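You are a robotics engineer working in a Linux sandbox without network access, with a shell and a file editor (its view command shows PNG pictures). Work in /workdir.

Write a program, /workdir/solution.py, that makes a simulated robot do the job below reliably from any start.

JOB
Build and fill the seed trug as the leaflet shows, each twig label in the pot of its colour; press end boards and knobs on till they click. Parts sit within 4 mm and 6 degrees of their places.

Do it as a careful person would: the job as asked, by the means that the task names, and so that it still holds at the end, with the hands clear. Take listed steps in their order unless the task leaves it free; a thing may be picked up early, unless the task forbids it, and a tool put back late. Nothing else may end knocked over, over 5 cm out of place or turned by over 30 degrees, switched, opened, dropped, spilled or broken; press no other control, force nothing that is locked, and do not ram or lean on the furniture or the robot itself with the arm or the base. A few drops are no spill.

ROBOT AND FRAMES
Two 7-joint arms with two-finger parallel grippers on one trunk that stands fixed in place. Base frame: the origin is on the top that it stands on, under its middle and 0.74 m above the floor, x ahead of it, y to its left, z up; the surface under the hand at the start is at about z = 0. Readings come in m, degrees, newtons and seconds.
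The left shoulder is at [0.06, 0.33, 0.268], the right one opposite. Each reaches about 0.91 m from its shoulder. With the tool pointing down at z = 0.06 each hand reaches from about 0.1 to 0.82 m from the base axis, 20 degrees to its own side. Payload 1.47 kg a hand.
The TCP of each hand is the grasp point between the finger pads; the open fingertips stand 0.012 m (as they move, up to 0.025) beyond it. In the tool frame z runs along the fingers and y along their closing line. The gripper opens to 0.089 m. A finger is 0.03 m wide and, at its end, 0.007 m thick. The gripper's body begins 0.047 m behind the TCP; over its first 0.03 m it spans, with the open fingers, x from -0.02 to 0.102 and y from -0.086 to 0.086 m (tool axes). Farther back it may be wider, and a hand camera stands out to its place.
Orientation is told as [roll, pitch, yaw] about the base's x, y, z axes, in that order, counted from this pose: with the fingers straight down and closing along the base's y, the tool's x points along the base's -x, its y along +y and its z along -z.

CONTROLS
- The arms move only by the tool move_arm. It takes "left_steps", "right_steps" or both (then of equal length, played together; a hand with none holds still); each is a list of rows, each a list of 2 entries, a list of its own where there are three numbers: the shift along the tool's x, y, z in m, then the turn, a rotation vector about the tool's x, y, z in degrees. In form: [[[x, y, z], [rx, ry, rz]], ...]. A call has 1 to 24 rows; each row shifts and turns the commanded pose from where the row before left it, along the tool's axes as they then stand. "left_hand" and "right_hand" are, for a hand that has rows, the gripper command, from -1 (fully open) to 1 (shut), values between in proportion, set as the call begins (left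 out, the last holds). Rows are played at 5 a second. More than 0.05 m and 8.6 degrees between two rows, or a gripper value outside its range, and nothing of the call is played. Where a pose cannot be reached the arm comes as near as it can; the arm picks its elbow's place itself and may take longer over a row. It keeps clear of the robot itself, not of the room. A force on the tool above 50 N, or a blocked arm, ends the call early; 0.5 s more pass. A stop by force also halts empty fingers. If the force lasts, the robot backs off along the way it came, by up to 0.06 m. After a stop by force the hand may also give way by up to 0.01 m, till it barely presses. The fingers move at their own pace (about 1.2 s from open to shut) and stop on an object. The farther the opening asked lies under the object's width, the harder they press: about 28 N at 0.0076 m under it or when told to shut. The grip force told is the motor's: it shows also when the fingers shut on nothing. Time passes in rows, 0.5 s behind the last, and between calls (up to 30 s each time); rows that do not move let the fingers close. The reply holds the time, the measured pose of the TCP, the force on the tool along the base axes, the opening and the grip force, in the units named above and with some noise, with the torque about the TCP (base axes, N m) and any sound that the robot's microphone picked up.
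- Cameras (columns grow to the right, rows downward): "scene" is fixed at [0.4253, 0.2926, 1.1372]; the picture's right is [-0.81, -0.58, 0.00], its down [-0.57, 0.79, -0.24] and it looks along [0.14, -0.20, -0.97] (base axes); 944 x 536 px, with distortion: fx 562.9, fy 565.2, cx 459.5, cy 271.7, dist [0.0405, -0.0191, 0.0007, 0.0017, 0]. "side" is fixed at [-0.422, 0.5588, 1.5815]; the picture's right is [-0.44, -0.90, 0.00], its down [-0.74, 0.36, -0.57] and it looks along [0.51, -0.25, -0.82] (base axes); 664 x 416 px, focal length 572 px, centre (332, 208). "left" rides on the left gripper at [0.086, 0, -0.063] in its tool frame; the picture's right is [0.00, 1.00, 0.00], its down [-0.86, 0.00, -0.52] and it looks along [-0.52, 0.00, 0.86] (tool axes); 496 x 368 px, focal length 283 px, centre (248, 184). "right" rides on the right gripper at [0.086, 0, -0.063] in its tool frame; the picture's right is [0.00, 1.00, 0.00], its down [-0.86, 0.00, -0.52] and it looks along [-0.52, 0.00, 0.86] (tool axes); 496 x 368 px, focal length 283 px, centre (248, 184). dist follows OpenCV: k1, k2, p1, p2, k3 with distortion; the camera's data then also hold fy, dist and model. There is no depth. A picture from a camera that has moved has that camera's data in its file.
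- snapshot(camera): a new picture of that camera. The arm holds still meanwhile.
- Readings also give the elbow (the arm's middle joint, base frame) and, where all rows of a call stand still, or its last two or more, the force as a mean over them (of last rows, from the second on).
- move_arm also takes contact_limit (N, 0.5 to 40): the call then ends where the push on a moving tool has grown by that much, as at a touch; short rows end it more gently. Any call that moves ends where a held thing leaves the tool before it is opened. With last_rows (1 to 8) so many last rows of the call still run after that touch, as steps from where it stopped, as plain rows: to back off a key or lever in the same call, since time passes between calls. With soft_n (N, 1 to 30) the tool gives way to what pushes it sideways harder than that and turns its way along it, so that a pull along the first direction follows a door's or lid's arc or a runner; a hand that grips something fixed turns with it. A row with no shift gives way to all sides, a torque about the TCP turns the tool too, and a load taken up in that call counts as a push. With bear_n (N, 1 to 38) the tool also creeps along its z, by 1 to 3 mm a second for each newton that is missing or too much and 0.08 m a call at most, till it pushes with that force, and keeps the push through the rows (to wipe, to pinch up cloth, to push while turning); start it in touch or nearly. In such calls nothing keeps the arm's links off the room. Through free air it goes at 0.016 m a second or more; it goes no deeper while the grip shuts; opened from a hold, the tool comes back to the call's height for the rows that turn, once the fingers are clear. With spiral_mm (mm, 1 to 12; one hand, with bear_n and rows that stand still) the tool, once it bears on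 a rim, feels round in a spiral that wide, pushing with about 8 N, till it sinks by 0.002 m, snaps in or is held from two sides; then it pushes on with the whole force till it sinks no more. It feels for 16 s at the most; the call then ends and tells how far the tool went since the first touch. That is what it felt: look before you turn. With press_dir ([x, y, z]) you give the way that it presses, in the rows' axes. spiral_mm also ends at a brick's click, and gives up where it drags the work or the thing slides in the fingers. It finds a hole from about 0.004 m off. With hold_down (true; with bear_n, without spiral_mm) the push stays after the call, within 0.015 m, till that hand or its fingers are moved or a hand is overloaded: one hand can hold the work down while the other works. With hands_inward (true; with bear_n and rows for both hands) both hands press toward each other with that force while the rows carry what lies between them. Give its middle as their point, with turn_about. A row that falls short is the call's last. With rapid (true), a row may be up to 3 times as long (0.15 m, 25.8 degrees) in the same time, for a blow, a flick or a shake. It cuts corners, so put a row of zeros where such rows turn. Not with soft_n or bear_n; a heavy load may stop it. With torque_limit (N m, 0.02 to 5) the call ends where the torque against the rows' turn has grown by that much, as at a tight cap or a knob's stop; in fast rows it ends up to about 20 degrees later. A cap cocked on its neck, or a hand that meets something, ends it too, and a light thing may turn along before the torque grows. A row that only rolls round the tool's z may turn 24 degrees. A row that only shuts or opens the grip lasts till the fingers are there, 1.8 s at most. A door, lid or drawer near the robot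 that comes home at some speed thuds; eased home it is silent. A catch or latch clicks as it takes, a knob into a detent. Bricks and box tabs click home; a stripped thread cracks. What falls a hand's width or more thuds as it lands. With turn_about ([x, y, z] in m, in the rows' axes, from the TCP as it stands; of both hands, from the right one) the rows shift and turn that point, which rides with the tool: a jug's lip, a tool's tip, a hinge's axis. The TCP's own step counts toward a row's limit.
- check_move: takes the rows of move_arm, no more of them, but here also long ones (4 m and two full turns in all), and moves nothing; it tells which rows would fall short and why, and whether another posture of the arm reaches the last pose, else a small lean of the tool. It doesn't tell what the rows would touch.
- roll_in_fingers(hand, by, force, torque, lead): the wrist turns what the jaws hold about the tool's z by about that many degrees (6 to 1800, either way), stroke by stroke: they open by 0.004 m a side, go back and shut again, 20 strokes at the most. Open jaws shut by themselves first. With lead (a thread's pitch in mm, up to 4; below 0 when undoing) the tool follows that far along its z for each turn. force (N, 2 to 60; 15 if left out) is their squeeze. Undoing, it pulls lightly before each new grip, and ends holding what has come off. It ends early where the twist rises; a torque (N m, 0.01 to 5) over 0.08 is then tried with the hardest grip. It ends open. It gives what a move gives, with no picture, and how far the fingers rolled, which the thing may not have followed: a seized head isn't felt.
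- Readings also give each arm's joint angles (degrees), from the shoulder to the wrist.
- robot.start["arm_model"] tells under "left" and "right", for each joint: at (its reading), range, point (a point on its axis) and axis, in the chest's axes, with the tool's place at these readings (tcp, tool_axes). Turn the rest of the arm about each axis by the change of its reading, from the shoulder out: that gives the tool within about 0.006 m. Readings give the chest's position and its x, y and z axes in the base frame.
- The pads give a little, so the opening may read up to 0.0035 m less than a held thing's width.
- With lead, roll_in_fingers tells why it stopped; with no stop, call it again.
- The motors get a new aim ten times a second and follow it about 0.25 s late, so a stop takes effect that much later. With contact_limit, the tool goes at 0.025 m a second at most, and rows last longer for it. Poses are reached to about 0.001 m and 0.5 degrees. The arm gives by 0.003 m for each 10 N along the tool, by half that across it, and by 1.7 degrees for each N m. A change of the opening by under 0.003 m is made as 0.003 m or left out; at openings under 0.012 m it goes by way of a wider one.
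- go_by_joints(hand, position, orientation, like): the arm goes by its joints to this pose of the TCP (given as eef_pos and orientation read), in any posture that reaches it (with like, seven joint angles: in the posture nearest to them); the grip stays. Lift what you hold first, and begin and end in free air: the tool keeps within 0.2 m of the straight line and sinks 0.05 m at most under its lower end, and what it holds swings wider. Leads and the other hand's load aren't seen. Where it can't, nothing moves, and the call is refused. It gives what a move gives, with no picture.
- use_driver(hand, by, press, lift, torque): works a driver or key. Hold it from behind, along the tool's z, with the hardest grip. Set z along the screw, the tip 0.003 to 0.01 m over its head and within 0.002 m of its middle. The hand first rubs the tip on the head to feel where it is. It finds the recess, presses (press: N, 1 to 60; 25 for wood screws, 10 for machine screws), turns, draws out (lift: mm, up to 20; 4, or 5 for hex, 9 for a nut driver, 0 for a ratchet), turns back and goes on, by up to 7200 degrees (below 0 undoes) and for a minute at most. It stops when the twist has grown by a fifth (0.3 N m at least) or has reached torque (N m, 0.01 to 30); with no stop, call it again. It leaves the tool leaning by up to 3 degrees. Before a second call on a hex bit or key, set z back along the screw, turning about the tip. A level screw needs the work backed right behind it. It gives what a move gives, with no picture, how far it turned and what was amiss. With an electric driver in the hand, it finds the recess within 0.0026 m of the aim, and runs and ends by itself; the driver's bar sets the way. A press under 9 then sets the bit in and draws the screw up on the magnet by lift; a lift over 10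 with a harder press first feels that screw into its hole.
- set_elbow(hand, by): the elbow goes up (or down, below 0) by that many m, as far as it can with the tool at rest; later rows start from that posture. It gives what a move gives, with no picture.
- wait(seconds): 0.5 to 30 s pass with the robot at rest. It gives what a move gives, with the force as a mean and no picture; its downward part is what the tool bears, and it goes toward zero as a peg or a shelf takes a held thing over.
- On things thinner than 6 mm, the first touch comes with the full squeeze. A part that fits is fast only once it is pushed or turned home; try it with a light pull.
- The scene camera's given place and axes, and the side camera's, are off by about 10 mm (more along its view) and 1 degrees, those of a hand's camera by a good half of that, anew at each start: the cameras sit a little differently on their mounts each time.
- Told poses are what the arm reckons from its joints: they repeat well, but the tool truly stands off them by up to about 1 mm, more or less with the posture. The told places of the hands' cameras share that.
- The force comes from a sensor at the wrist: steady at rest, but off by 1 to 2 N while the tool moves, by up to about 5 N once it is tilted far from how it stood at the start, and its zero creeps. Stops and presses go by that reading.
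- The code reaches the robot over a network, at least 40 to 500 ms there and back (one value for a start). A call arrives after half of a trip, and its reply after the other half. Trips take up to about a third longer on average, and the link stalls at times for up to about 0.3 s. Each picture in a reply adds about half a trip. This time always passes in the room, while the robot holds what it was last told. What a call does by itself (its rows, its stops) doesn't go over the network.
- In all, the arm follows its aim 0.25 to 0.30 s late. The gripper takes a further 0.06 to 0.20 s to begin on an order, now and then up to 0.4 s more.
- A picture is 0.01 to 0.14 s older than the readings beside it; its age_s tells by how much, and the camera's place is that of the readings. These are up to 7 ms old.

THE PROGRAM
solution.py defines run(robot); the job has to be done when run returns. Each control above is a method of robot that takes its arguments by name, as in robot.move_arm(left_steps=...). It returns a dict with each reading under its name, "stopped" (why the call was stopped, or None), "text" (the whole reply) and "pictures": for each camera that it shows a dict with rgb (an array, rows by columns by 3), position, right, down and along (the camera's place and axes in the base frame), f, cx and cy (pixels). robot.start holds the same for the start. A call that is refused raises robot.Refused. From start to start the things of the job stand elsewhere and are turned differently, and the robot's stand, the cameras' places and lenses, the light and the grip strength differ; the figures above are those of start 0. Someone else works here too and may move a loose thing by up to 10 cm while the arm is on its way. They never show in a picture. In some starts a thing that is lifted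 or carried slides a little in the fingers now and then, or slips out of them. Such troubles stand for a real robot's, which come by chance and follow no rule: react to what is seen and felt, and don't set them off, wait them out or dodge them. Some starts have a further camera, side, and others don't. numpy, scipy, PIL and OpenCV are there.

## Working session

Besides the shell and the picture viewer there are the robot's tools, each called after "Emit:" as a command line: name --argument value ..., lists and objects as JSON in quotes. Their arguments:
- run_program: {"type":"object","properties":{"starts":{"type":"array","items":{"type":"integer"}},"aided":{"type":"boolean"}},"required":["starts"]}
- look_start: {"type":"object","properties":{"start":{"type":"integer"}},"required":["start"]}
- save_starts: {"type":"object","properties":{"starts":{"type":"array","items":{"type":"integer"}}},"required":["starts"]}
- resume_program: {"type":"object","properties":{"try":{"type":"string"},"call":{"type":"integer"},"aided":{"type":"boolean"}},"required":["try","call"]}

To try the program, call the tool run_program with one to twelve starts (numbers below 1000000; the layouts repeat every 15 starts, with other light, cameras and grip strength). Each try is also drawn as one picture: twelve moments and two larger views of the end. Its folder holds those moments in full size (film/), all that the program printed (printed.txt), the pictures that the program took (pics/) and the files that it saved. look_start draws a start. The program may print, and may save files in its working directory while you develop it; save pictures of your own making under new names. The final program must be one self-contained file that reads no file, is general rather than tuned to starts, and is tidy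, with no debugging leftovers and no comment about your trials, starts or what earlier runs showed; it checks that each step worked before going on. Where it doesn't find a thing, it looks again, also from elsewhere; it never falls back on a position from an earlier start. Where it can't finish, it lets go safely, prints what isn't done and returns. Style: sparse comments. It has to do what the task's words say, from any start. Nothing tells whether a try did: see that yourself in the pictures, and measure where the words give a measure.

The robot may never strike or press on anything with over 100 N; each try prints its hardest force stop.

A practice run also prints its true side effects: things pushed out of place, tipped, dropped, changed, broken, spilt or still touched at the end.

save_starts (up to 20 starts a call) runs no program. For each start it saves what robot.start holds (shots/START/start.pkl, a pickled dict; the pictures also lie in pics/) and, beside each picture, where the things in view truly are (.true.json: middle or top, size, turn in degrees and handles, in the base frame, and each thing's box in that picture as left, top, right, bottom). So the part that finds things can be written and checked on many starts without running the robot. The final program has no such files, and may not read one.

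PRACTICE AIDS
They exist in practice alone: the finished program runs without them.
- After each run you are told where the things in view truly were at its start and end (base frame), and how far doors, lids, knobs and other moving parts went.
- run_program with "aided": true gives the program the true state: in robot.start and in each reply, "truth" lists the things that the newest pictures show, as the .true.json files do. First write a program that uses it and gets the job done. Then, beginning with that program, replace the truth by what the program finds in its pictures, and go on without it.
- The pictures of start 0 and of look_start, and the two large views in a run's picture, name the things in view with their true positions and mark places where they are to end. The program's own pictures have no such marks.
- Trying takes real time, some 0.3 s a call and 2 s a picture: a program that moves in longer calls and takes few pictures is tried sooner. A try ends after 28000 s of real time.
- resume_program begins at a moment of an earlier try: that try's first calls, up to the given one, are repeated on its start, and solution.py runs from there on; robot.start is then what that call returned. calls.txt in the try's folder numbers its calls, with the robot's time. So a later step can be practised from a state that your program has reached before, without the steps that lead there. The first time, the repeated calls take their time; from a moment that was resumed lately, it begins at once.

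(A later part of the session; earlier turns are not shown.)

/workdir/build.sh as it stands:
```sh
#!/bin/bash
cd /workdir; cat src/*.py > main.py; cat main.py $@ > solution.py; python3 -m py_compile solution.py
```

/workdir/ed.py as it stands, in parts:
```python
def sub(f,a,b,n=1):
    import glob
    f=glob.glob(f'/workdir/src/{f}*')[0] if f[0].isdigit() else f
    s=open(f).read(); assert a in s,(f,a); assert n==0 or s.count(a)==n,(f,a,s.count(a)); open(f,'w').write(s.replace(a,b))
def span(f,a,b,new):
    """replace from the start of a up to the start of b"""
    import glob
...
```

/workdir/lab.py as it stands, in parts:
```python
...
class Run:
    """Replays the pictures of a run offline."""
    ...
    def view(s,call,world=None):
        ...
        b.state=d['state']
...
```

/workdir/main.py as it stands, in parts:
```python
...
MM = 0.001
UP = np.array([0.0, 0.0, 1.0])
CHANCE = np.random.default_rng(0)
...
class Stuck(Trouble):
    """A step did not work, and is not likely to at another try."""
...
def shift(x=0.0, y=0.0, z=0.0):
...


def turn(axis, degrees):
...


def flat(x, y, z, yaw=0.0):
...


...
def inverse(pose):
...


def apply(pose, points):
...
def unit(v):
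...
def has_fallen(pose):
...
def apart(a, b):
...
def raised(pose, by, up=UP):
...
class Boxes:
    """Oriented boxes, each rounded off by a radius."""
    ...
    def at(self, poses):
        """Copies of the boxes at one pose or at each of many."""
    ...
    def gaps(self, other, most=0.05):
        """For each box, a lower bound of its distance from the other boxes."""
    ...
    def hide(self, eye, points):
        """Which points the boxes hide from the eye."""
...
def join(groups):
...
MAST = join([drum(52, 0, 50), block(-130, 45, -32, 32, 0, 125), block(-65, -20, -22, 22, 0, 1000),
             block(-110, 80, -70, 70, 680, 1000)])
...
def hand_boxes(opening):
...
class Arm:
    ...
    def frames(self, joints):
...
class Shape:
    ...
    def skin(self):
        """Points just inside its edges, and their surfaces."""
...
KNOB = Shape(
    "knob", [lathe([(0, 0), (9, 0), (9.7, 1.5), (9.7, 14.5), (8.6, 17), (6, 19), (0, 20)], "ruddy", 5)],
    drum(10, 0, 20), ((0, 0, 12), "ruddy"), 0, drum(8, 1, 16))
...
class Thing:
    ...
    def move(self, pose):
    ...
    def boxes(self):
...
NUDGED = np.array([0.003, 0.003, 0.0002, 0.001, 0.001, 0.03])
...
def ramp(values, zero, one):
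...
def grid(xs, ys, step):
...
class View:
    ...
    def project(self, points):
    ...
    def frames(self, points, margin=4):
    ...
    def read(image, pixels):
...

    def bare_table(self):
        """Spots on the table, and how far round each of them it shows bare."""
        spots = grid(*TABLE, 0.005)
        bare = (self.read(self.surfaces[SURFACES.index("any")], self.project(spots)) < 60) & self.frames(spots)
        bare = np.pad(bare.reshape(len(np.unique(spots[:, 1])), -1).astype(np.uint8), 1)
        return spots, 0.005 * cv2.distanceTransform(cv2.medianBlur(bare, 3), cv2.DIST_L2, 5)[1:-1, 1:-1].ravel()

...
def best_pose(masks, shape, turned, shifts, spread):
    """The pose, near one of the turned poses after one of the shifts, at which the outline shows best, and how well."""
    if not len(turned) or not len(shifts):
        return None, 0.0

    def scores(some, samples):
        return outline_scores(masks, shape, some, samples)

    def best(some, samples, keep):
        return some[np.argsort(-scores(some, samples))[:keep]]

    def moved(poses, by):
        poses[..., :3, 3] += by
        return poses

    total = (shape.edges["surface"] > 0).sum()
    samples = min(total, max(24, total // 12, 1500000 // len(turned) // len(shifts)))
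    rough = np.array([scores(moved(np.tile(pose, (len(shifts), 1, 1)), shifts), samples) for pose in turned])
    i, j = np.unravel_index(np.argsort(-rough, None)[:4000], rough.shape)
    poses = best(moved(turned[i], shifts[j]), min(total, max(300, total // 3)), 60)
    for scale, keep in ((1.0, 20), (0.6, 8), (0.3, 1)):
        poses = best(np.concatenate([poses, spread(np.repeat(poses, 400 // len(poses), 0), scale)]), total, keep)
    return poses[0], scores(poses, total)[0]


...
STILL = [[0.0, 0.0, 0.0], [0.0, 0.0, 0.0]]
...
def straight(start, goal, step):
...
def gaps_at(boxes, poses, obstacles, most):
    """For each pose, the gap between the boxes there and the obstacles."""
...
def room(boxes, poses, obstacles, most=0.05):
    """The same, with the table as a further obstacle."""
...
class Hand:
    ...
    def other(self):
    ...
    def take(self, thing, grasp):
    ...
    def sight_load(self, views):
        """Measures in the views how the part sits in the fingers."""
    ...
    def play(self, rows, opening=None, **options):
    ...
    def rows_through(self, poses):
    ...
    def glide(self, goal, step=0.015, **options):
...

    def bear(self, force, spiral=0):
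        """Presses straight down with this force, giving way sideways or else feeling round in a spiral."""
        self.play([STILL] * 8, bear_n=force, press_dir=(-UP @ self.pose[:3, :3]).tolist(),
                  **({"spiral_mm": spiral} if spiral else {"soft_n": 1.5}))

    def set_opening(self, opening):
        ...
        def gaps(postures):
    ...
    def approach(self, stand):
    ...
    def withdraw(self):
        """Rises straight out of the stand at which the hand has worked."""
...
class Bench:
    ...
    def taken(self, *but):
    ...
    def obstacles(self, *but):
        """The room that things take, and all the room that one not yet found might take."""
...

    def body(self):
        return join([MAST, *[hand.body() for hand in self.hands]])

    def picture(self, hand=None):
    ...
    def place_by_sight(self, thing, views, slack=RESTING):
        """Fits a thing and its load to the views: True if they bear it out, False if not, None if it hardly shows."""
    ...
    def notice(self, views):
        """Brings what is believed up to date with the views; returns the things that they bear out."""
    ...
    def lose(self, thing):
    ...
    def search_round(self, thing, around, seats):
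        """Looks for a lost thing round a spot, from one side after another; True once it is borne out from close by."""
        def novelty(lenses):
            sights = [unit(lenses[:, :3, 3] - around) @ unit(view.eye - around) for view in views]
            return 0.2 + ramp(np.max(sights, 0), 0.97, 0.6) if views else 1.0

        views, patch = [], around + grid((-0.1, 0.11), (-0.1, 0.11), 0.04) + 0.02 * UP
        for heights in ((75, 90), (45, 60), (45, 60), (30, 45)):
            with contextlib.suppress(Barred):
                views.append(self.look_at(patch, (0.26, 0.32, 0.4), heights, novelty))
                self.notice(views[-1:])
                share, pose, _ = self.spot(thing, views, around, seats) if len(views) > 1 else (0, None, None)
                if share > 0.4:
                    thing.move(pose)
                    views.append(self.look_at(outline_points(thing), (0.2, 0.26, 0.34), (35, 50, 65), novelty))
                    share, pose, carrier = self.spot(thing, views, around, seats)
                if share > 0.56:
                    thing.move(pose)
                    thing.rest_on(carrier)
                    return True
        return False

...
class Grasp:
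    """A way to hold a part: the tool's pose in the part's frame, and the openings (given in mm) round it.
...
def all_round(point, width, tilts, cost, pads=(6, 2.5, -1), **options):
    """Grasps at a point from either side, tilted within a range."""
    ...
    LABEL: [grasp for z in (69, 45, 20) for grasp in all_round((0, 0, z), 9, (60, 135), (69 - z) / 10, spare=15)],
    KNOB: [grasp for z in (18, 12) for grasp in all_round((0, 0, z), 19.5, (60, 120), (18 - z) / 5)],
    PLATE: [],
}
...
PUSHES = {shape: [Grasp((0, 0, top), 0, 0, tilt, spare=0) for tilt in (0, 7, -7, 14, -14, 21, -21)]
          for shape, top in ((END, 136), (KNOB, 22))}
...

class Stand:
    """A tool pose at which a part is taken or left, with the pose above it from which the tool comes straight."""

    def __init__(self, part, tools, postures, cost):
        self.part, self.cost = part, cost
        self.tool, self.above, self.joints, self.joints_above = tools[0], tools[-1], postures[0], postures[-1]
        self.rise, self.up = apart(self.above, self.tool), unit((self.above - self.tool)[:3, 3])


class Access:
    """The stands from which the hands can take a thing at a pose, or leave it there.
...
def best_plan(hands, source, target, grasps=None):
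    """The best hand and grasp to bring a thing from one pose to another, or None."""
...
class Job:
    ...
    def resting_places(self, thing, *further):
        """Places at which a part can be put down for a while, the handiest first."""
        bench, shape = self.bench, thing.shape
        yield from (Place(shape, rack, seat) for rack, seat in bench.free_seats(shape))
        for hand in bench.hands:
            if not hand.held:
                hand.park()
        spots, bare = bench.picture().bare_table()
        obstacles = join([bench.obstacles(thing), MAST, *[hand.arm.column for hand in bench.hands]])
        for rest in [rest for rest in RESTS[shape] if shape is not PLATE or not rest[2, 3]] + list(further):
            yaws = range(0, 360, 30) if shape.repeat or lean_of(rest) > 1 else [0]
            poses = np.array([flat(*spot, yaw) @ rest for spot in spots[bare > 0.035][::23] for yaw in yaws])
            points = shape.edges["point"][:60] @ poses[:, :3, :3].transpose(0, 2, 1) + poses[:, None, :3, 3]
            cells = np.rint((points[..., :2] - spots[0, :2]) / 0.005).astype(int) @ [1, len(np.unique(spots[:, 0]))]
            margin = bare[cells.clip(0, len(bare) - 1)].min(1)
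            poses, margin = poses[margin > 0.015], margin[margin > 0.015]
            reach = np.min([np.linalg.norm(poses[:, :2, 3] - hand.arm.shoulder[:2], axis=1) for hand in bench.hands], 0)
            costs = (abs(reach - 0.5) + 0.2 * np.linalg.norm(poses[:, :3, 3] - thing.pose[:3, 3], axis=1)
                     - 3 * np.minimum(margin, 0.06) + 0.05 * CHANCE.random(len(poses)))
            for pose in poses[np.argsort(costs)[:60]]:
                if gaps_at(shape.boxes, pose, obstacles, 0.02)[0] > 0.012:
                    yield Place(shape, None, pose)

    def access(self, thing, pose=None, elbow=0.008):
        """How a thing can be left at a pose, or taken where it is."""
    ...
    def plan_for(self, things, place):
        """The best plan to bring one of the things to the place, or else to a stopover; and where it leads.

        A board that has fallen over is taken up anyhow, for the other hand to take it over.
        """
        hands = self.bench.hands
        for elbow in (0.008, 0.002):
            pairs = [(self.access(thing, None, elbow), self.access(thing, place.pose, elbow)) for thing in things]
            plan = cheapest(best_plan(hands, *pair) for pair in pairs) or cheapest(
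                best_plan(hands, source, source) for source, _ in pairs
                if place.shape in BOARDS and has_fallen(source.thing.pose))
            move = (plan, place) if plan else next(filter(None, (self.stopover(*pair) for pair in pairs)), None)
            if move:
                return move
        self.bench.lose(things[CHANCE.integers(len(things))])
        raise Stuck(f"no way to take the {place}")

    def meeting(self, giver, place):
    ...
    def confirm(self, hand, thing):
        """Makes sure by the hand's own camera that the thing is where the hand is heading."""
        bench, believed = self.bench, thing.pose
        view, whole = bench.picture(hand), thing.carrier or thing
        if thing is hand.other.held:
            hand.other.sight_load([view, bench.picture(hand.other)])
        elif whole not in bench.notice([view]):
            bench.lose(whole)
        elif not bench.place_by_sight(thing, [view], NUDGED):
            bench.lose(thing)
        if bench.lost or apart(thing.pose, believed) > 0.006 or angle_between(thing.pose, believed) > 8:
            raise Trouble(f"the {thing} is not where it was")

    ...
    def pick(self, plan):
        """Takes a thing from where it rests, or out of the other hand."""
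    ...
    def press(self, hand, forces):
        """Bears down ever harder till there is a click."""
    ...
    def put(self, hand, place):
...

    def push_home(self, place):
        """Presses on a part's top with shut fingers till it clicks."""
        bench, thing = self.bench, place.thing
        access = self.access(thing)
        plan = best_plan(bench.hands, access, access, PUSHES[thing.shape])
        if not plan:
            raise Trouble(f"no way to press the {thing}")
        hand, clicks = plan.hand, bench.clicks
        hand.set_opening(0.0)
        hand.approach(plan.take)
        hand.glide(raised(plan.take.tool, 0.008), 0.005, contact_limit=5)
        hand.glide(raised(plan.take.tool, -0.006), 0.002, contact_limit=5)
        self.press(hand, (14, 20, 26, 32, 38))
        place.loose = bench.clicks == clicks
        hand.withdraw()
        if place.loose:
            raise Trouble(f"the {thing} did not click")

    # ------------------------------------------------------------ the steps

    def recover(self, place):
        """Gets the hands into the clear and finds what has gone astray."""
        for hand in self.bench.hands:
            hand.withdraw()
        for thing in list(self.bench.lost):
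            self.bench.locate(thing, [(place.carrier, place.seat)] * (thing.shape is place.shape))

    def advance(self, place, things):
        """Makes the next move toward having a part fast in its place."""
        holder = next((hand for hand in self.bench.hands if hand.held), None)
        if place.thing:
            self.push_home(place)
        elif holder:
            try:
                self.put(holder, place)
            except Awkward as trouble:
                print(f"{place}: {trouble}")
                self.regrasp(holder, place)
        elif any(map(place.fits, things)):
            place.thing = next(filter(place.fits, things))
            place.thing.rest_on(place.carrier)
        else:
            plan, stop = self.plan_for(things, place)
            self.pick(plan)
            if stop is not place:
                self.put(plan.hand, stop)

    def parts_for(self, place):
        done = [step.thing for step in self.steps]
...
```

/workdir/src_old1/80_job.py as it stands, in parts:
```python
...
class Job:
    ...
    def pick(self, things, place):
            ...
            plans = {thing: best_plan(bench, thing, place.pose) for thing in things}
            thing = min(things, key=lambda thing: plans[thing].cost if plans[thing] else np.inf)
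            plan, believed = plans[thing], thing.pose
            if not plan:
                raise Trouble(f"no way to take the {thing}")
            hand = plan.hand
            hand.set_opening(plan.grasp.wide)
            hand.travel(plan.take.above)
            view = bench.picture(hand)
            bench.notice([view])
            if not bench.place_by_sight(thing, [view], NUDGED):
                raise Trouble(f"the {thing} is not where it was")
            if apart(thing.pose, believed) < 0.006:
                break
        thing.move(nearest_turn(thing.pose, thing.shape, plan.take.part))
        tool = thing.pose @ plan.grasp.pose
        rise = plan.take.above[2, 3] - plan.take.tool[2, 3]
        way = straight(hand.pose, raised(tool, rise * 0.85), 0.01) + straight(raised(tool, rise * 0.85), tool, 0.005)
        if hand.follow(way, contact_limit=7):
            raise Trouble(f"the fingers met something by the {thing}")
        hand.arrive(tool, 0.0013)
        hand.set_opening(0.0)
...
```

View /workdir/v/a.png

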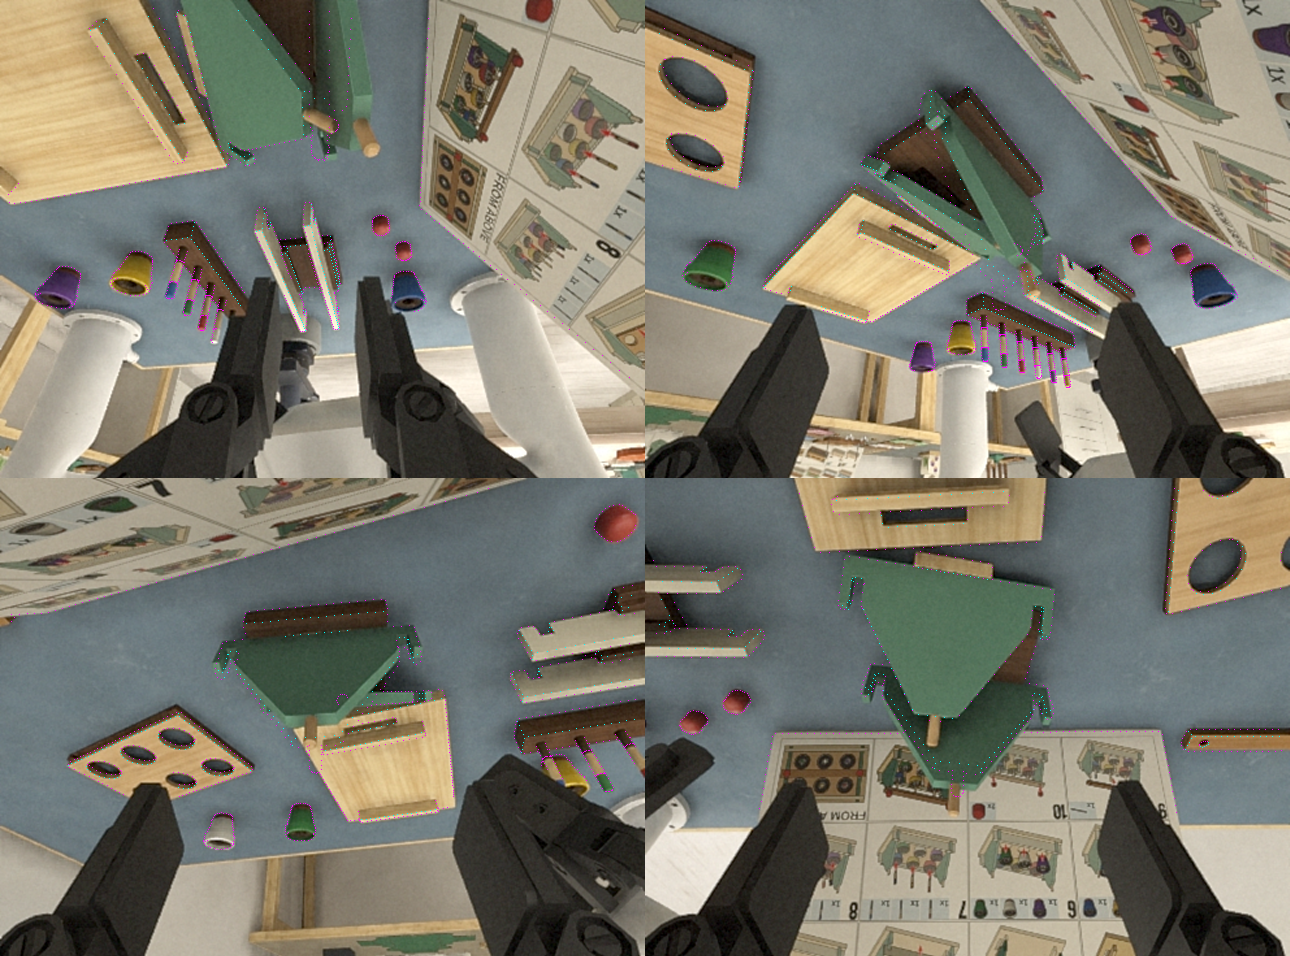

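```bash
cd /workdir && cp -r src src_old3 && cat ed.py && python3 - <<'E'
from ed import *
sub('80','''        view, whole = bench.picture(hand), thing.carrier or thing
        if thing is hand.other.held:
            hand.other.sight_load([view, bench.picture(hand.other)])
        elif whole not in bench.notice([view]):
            bench.lose(whole)
        elif not bench.place_by_sight(thing, [view], NUDGED):
            bench.lose(thing)
''','''        view = bench.picture(hand)
        if thing is hand.other.held:
            hand.other.sight_load([view, bench.picture(hand.other)])
        elif thing not in bench.notice([view]) or not bench.place_by_sight(thing, [view], NUDGED):
            bench.lose(thing)
''')
sub('70','''    KNOB: [grasp for z in (18, 12) for grasp in all_round((0, 0, z), 19.5, (60, 120), (18 - z) / 5)],
''','''    KNOB: [grasp for z, tilts in ((18, (60, 120)), (12, (60, 120)), (6, (135, 165)))
           for grasp in all_round((0, 0, z), 19.5, tilts, (18 - z) / 5)],
''')
sub('40','''    def bare_table(self):
''','''    def hollowness(self, pose, others):
        """How much darker than its rim the middle of a knob's underside shows; 0 if that cannot be seen."""
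        rings = apply(pose, [[apply(turn("z", yaw), (r, 0, 0)) for yaw in range(0, 360, 30)] for r in (0.002, 0.007)])
        if (unit(self.eye - pose[:3, 3]) @ pose[:3, 2] > -0.4 or not self.frames(rings).all()
                or (others + self.body).hide(self.eye, rings[0]).any()):
            return 0.0
        middle, rim = (np.median(self.read(self.logs[..., 0], self.project(ring))) for ring in rings)
        return rim - middle - 0.3

    def bare_table(self):
''')
E
cat > t_kn.py <<'E'
from lab import *
r=Run('032_start0')
for calls,pose in (((779,781,785),flat(.3555,.0725,0)),((846,848,850,859,861,864,867,871,874,877,881),flat(.038,-.1261,0))):
    for c in r.calls:
        if calls[0]-2<=c<=calls[-1]:
            v=r.view(c); 
            print(c,round(apart(v.pose,pose),2),round(unit(v.eye-pose[:3,3])[2],2),[round(float(v.hollowness(p,Boxes())),2) for p in (pose,pose@shift(z=.02)@turn('y',180))])
E
./build.sh; python3 t_kn.py
```

```text
def sub(f,a,b,n=1):
    import glob
    f=glob.glob(f'/workdir/src/{f}*')[0] if f[0].isdigit() else f
    s=open(f).read(); assert a in s,(f,a); assert n==0 or s.count(a)==n,(f,a,s.count(a)); open(f,'w').write(s.replace(a,b))
def span(f,a,b,new):
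    """replace from the start of a up to the start of b"""
    import glob
    f=glob.glob(f'/workdir/src/{f}*')[0] if f[0].isdigit() else f
    s=open(f).read(); i=s.index(a); j=s.index(b,i+1) if b else len(s); open(f,'w').write(s[:i]+new+s[j:])
779 0.29 0.95 [0.0, 0.0]
781 0.38 0.55 [0.0, -0.52]
785 0.21 0.62 [0.0, -0.66]
844 0.3 0.94 [0.0, 0.93]
850 0.26 0.77 [0.0, 1.6]
861 0.19 0.6 [0.0, 1.52]
862 0.19 0.6 [0.0, 1.52]
867 0.77 0.43 [0.0, 0.0]
871 0.28 0.91 [0.0, 1.63]
873 0.35 0.97 [0.0, 1.09]
877 0.28 0.75 [0.0, 0.88]
881 0.2 0.59 [0.0, 1.49]
```

```bash
cd /workdir && python3 - <<'E'
from ed import *
sub('60','''                if share > 0.56:
                    thing.move(pose)
''','''                if share > 0.56:
                    ways_up = [pose, pose @ shift(z=0.02) @ turn("y", 180)] if thing.shape is KNOB else [pose]
                    thing.move(max(ways_up, key=lambda up: sum(view.hollowness(up, self.taken()) for view in views)))
''')
sub('60','''    def body(self):
        return join([MAST, *[hand.body() for hand in self.hands]])
''','''    def clutter(self, *but):
        """The obstacles and the robot's fixed parts."""
        return join([self.obstacles(*but), MAST, *[hand.arm.column for hand in self.hands]])

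    def body(self):
        return join([MAST, *[hand.body() for hand in self.hands]])
''')
sub('80','''        obstacles = join([bench.obstacles(thing), MAST, *[hand.arm.column for hand in bench.hands]])
''','''        obstacles = bench.clutter(thing)
''')
span('80','''    def push_home(self, place):''','''    # ------------------------------------------------------------ the steps''','''    def touch(self, access, pushes):
        """Comes down on a part with shut fingertips; returns the hand, or None if there is no way."""
        plan = best_plan(self.bench.hands, access, access, pushes)
        if not plan:
            return None
        plan.hand.set_opening(0.0)
        plan.hand.approach(plan.take)
        plan.hand.glide(raised(plan.take.tool, 0.008), 0.005, contact_limit=5)
        plan.hand.glide(raised(plan.take.tool, -0.006), 0.002, contact_limit=5)
        return plan.hand

    def push_home(self, place):
        """Presses on a part's top till it clicks."""
        bench, thing, clicks = self.bench, place.thing, self.bench.clicks
        hand = self.touch(self.access(thing), PUSHES[thing.shape])
        if hand:
            self.press(hand, (14, 20, 26, 32, 38))
            hand.withdraw()
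        place.loose = bench.clicks == clicks
        if place.loose:
            raise Stuck(f"the {thing} did not click")

    def drag(self, thing):
        """Slides a part that cannot be taken where it lies to where it has more room."""
        bench, points = self.bench, apply(thing.pose, thing.shape.skin()[0])
        dots, clutter = Boxes([shift(*point) for point in points], 0 * points, 0 * points[:, 0]), bench.clutter(thing)

        def passing(boxes, way):
            return boxes.at([shift(*-way * part) for part in np.linspace(0, 1, 7)])

        def roominess(way):
            inward = ramp(np.linalg.norm((points + way - [0.5, 0, 0]) * [1, 1.3, 0], axis=1), 0.5, 0.35)
            return (dots.at(shift(*way)).gaps(clutter, 0.04) + 0.05 * inward).mean()

        ways = grid((-0.09, 0.1), (-0.09, 0.1), 0.01) + CHANCE.normal(size=3) * [0.003, 0.003, 0]
        least = min(dots.gaps(clutter).min(), 0) - MM
        ways = (way for way in sorted(ways, key=roominess, reverse=True) if dots.gaps(passing(clutter, way)).min() > least)
        for way in itertools.islice(ways, 0, 30, 3):
            hand = self.touch(Access(thing, thing.pose, passing(bench.obstacles(thing), way), True), pushes_on(thing))
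            if hand:
                hand.bear(5, rows=hand.rows_through(straight(hand.pose, shift(*way) @ hand.pose, 0.008)))
                return

''')
sub('80','''        self.bench.lose(things[CHANCE.integers(len(things))])
        raise Stuck(f"no way to take the {place}")
''','''        return None
''')
sub('80','''        """The best plan to bring one of the things to the place, or else to a stopover; and where it leads.
''','''        """The best plan to bring one of the things to the place, or else to a stopover, and where it leads; or None.
''')
sub('80','''        else:
            plan, stop = self.plan_for(things, place)
            self.pick(plan)
            if stop is not place:
                self.put(plan.hand, stop)
''','''        elif move := self.plan_for(things, place):
            plan, stop = move
            self.pick(plan)
            if stop is not place:
                self.put(plan.hand, stop)
        else:
            thing = things[CHANCE.integers(len(things))]
            if has_fallen(thing.pose):
                self.drag(thing)
            self.bench.lose(thing)
            raise Stuck(f"no way to take the {thing}")
''')
sub('50','''    def bear(self, force, spiral=0):
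        """Presses straight down with this force, giving way sideways or else feeling round in a spiral."""
        self.play([STILL] * 8, bear_n=force, press_dir=(-UP @ self.pose[:3, :3]).tolist(),
                  **({"spiral_mm": spiral} if spiral else {"soft_n": 1.5}))
''','''    def bear(self, force, spiral=0, rows=()):
        """Presses straight down with this force, giving way sideways or else feeling round in a spiral."""
        self.play([STILL] * (4 if rows else 8) + list(rows), bear_n=force, press_dir=(-UP @ self.pose[:3, :3]).tolist(),
                  **({"spiral_mm": spiral} if spiral else {"soft_n": 10 if rows else 1.5}))
''')
sub('70','''class Stand:
''','''def pushes_on(thing):
    """Ways to set shut fingertips on the middle of a thing, however it lies."""
    middle = apply(thing.pose, thing.shape.skin()[0]).mean(0)
    pushes = []
    for yaw, tilt in itertools.product(range(0, 360, 20), (0, 15, -15, 30, -30)):
        push = Grasp((0, 0, 0), 0, 0, tilt, yaw=yaw, spare=0)
        poses = inverse(thing.pose) @ [shift(*middle + UP * height) @ push.pose for height in np.arange(0, 0.1, MM)]
        push.pose = push.entry = poses[np.argmax(gaps_at(hand_boxes(0.0), poses, thing.shape.solid, 0.003) > 0.002)]
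        pushes.append(push)
    return pushes


class Stand:
''')
E
cat t_hx.py; grep -n "plan_for" dev/00_log.py
```

```text
"""fallen parts in the kinematic sim"""
from t_sim import *
import lab
lab._wrap(Job,'meeting',lambda s,r,g,p:'SAY meet '+(f'{g.name[0]} {pz(r[1].take.part)} c{r[1].cost:.1f} d{apart(r[1].take.tool,g.arm.tool(r[0])[0])*1e3:.0f}' if r else 'NONE'))
def case(n,what):
    def prep(j):
        b=j.bench; shape={'s':SLAT,'h':HANDLE,'e':END,'l':LABEL,'k':KNOB,'p':POT}[what[0]]
        k0=next(k for k,s in enumerate(j.steps) if s.shape is shape)
        for s in j.steps[:k0+(shape in(SLAT,END))]:
            t=j.parts_for(s)[0]; t.rest_on(s.carrier); t.move(s.pose); s.thing=t; s.loose=False
        j.todo=[s for s in j.steps if not s.thing][:1]; t=j.parts_for(j.todo[0])[0]; c=t.carrier; t.rest_on(None)
        if what=='srack': t.move(c.pose@shift(0,-.016,.0273)@turn('x',-109.6))
        elif what=='slean': t.move(c.pose@shift(0,-.008,.0145)@turn('x',-45))
        elif what[0]=='e' and what!='eflat':
            L=b.all_of(LEAFLET)[0]; sg=np.sign((L.pose[:3,3]-c.pose[:3,3])@c.pose[:3,1]); R=c.pose@turn('z',0 if sg>0 else 180)
            t.move({'eleaf':R@shift(0,.024,.0285)@turn('x',-51),'ecross':R@shift(0,-.068,.0145)@turn('x',-80),'eback':R@shift(0,-.01,.0285)@turn('x',75)}[what])
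            sys.stdout.write(f'{n} {what} gaps %.0f\n'%(1e3*t.solid().gaps(solids(b.things,t)).min()))
        else:
            rest={'sflat':RESTS[SLAT][1],'sover':RESTS[SLAT][2],'hside':RESTS[HANDLE][1],'eflat':RESTS[END][0],'lflat':RESTS[LABEL][0],'kside':RESTS[KNOB][1],'kover':RESTS[KNOB][2],'pside':RESTS[POT][1],'pover':RESTS[POT][2]}[what]
            rng=np.random.default_rng(n); ob=b.obstacles(t)+MAST+b.hands[0].arm.column+b.hands[1].arm.column
            for k in range(3000):
                p=flat(*(t.pose[:2,3]+rng.normal(size=2)*(.02+k*4e-5)),0,rng.uniform(0,360))@rest
                if gaps_at(shape.boxes,p,ob,.05)[0]>.025 and abs(shape.boxes.at(p).corners()[...,1]).max()<.42: break
            t.move(p)
        def loc(t,seats): b.lost.remove(t); b.things+=t.with_load()
        b.locate=loc
    j,r,L,dt=simulate(n,prep,lambda j:j.todo); report(f'{n} {what}',L,r,dt)
for a in sys.argv[1:]:
    n,w=a.split(':'); case(int(n),w)
107:_wrap(Job,'plan_for',lambda s,r,t,p:f'{r[0].thing} {r[0].hand.name} tilt {180-lean_of(r[0].grasp.pose):.0f} cost {r[0].cost:.1f} {pz(r[0].thing.pose)} '+('' if r[1] is p else 'VIA '+pz(r[1].pose)))
```

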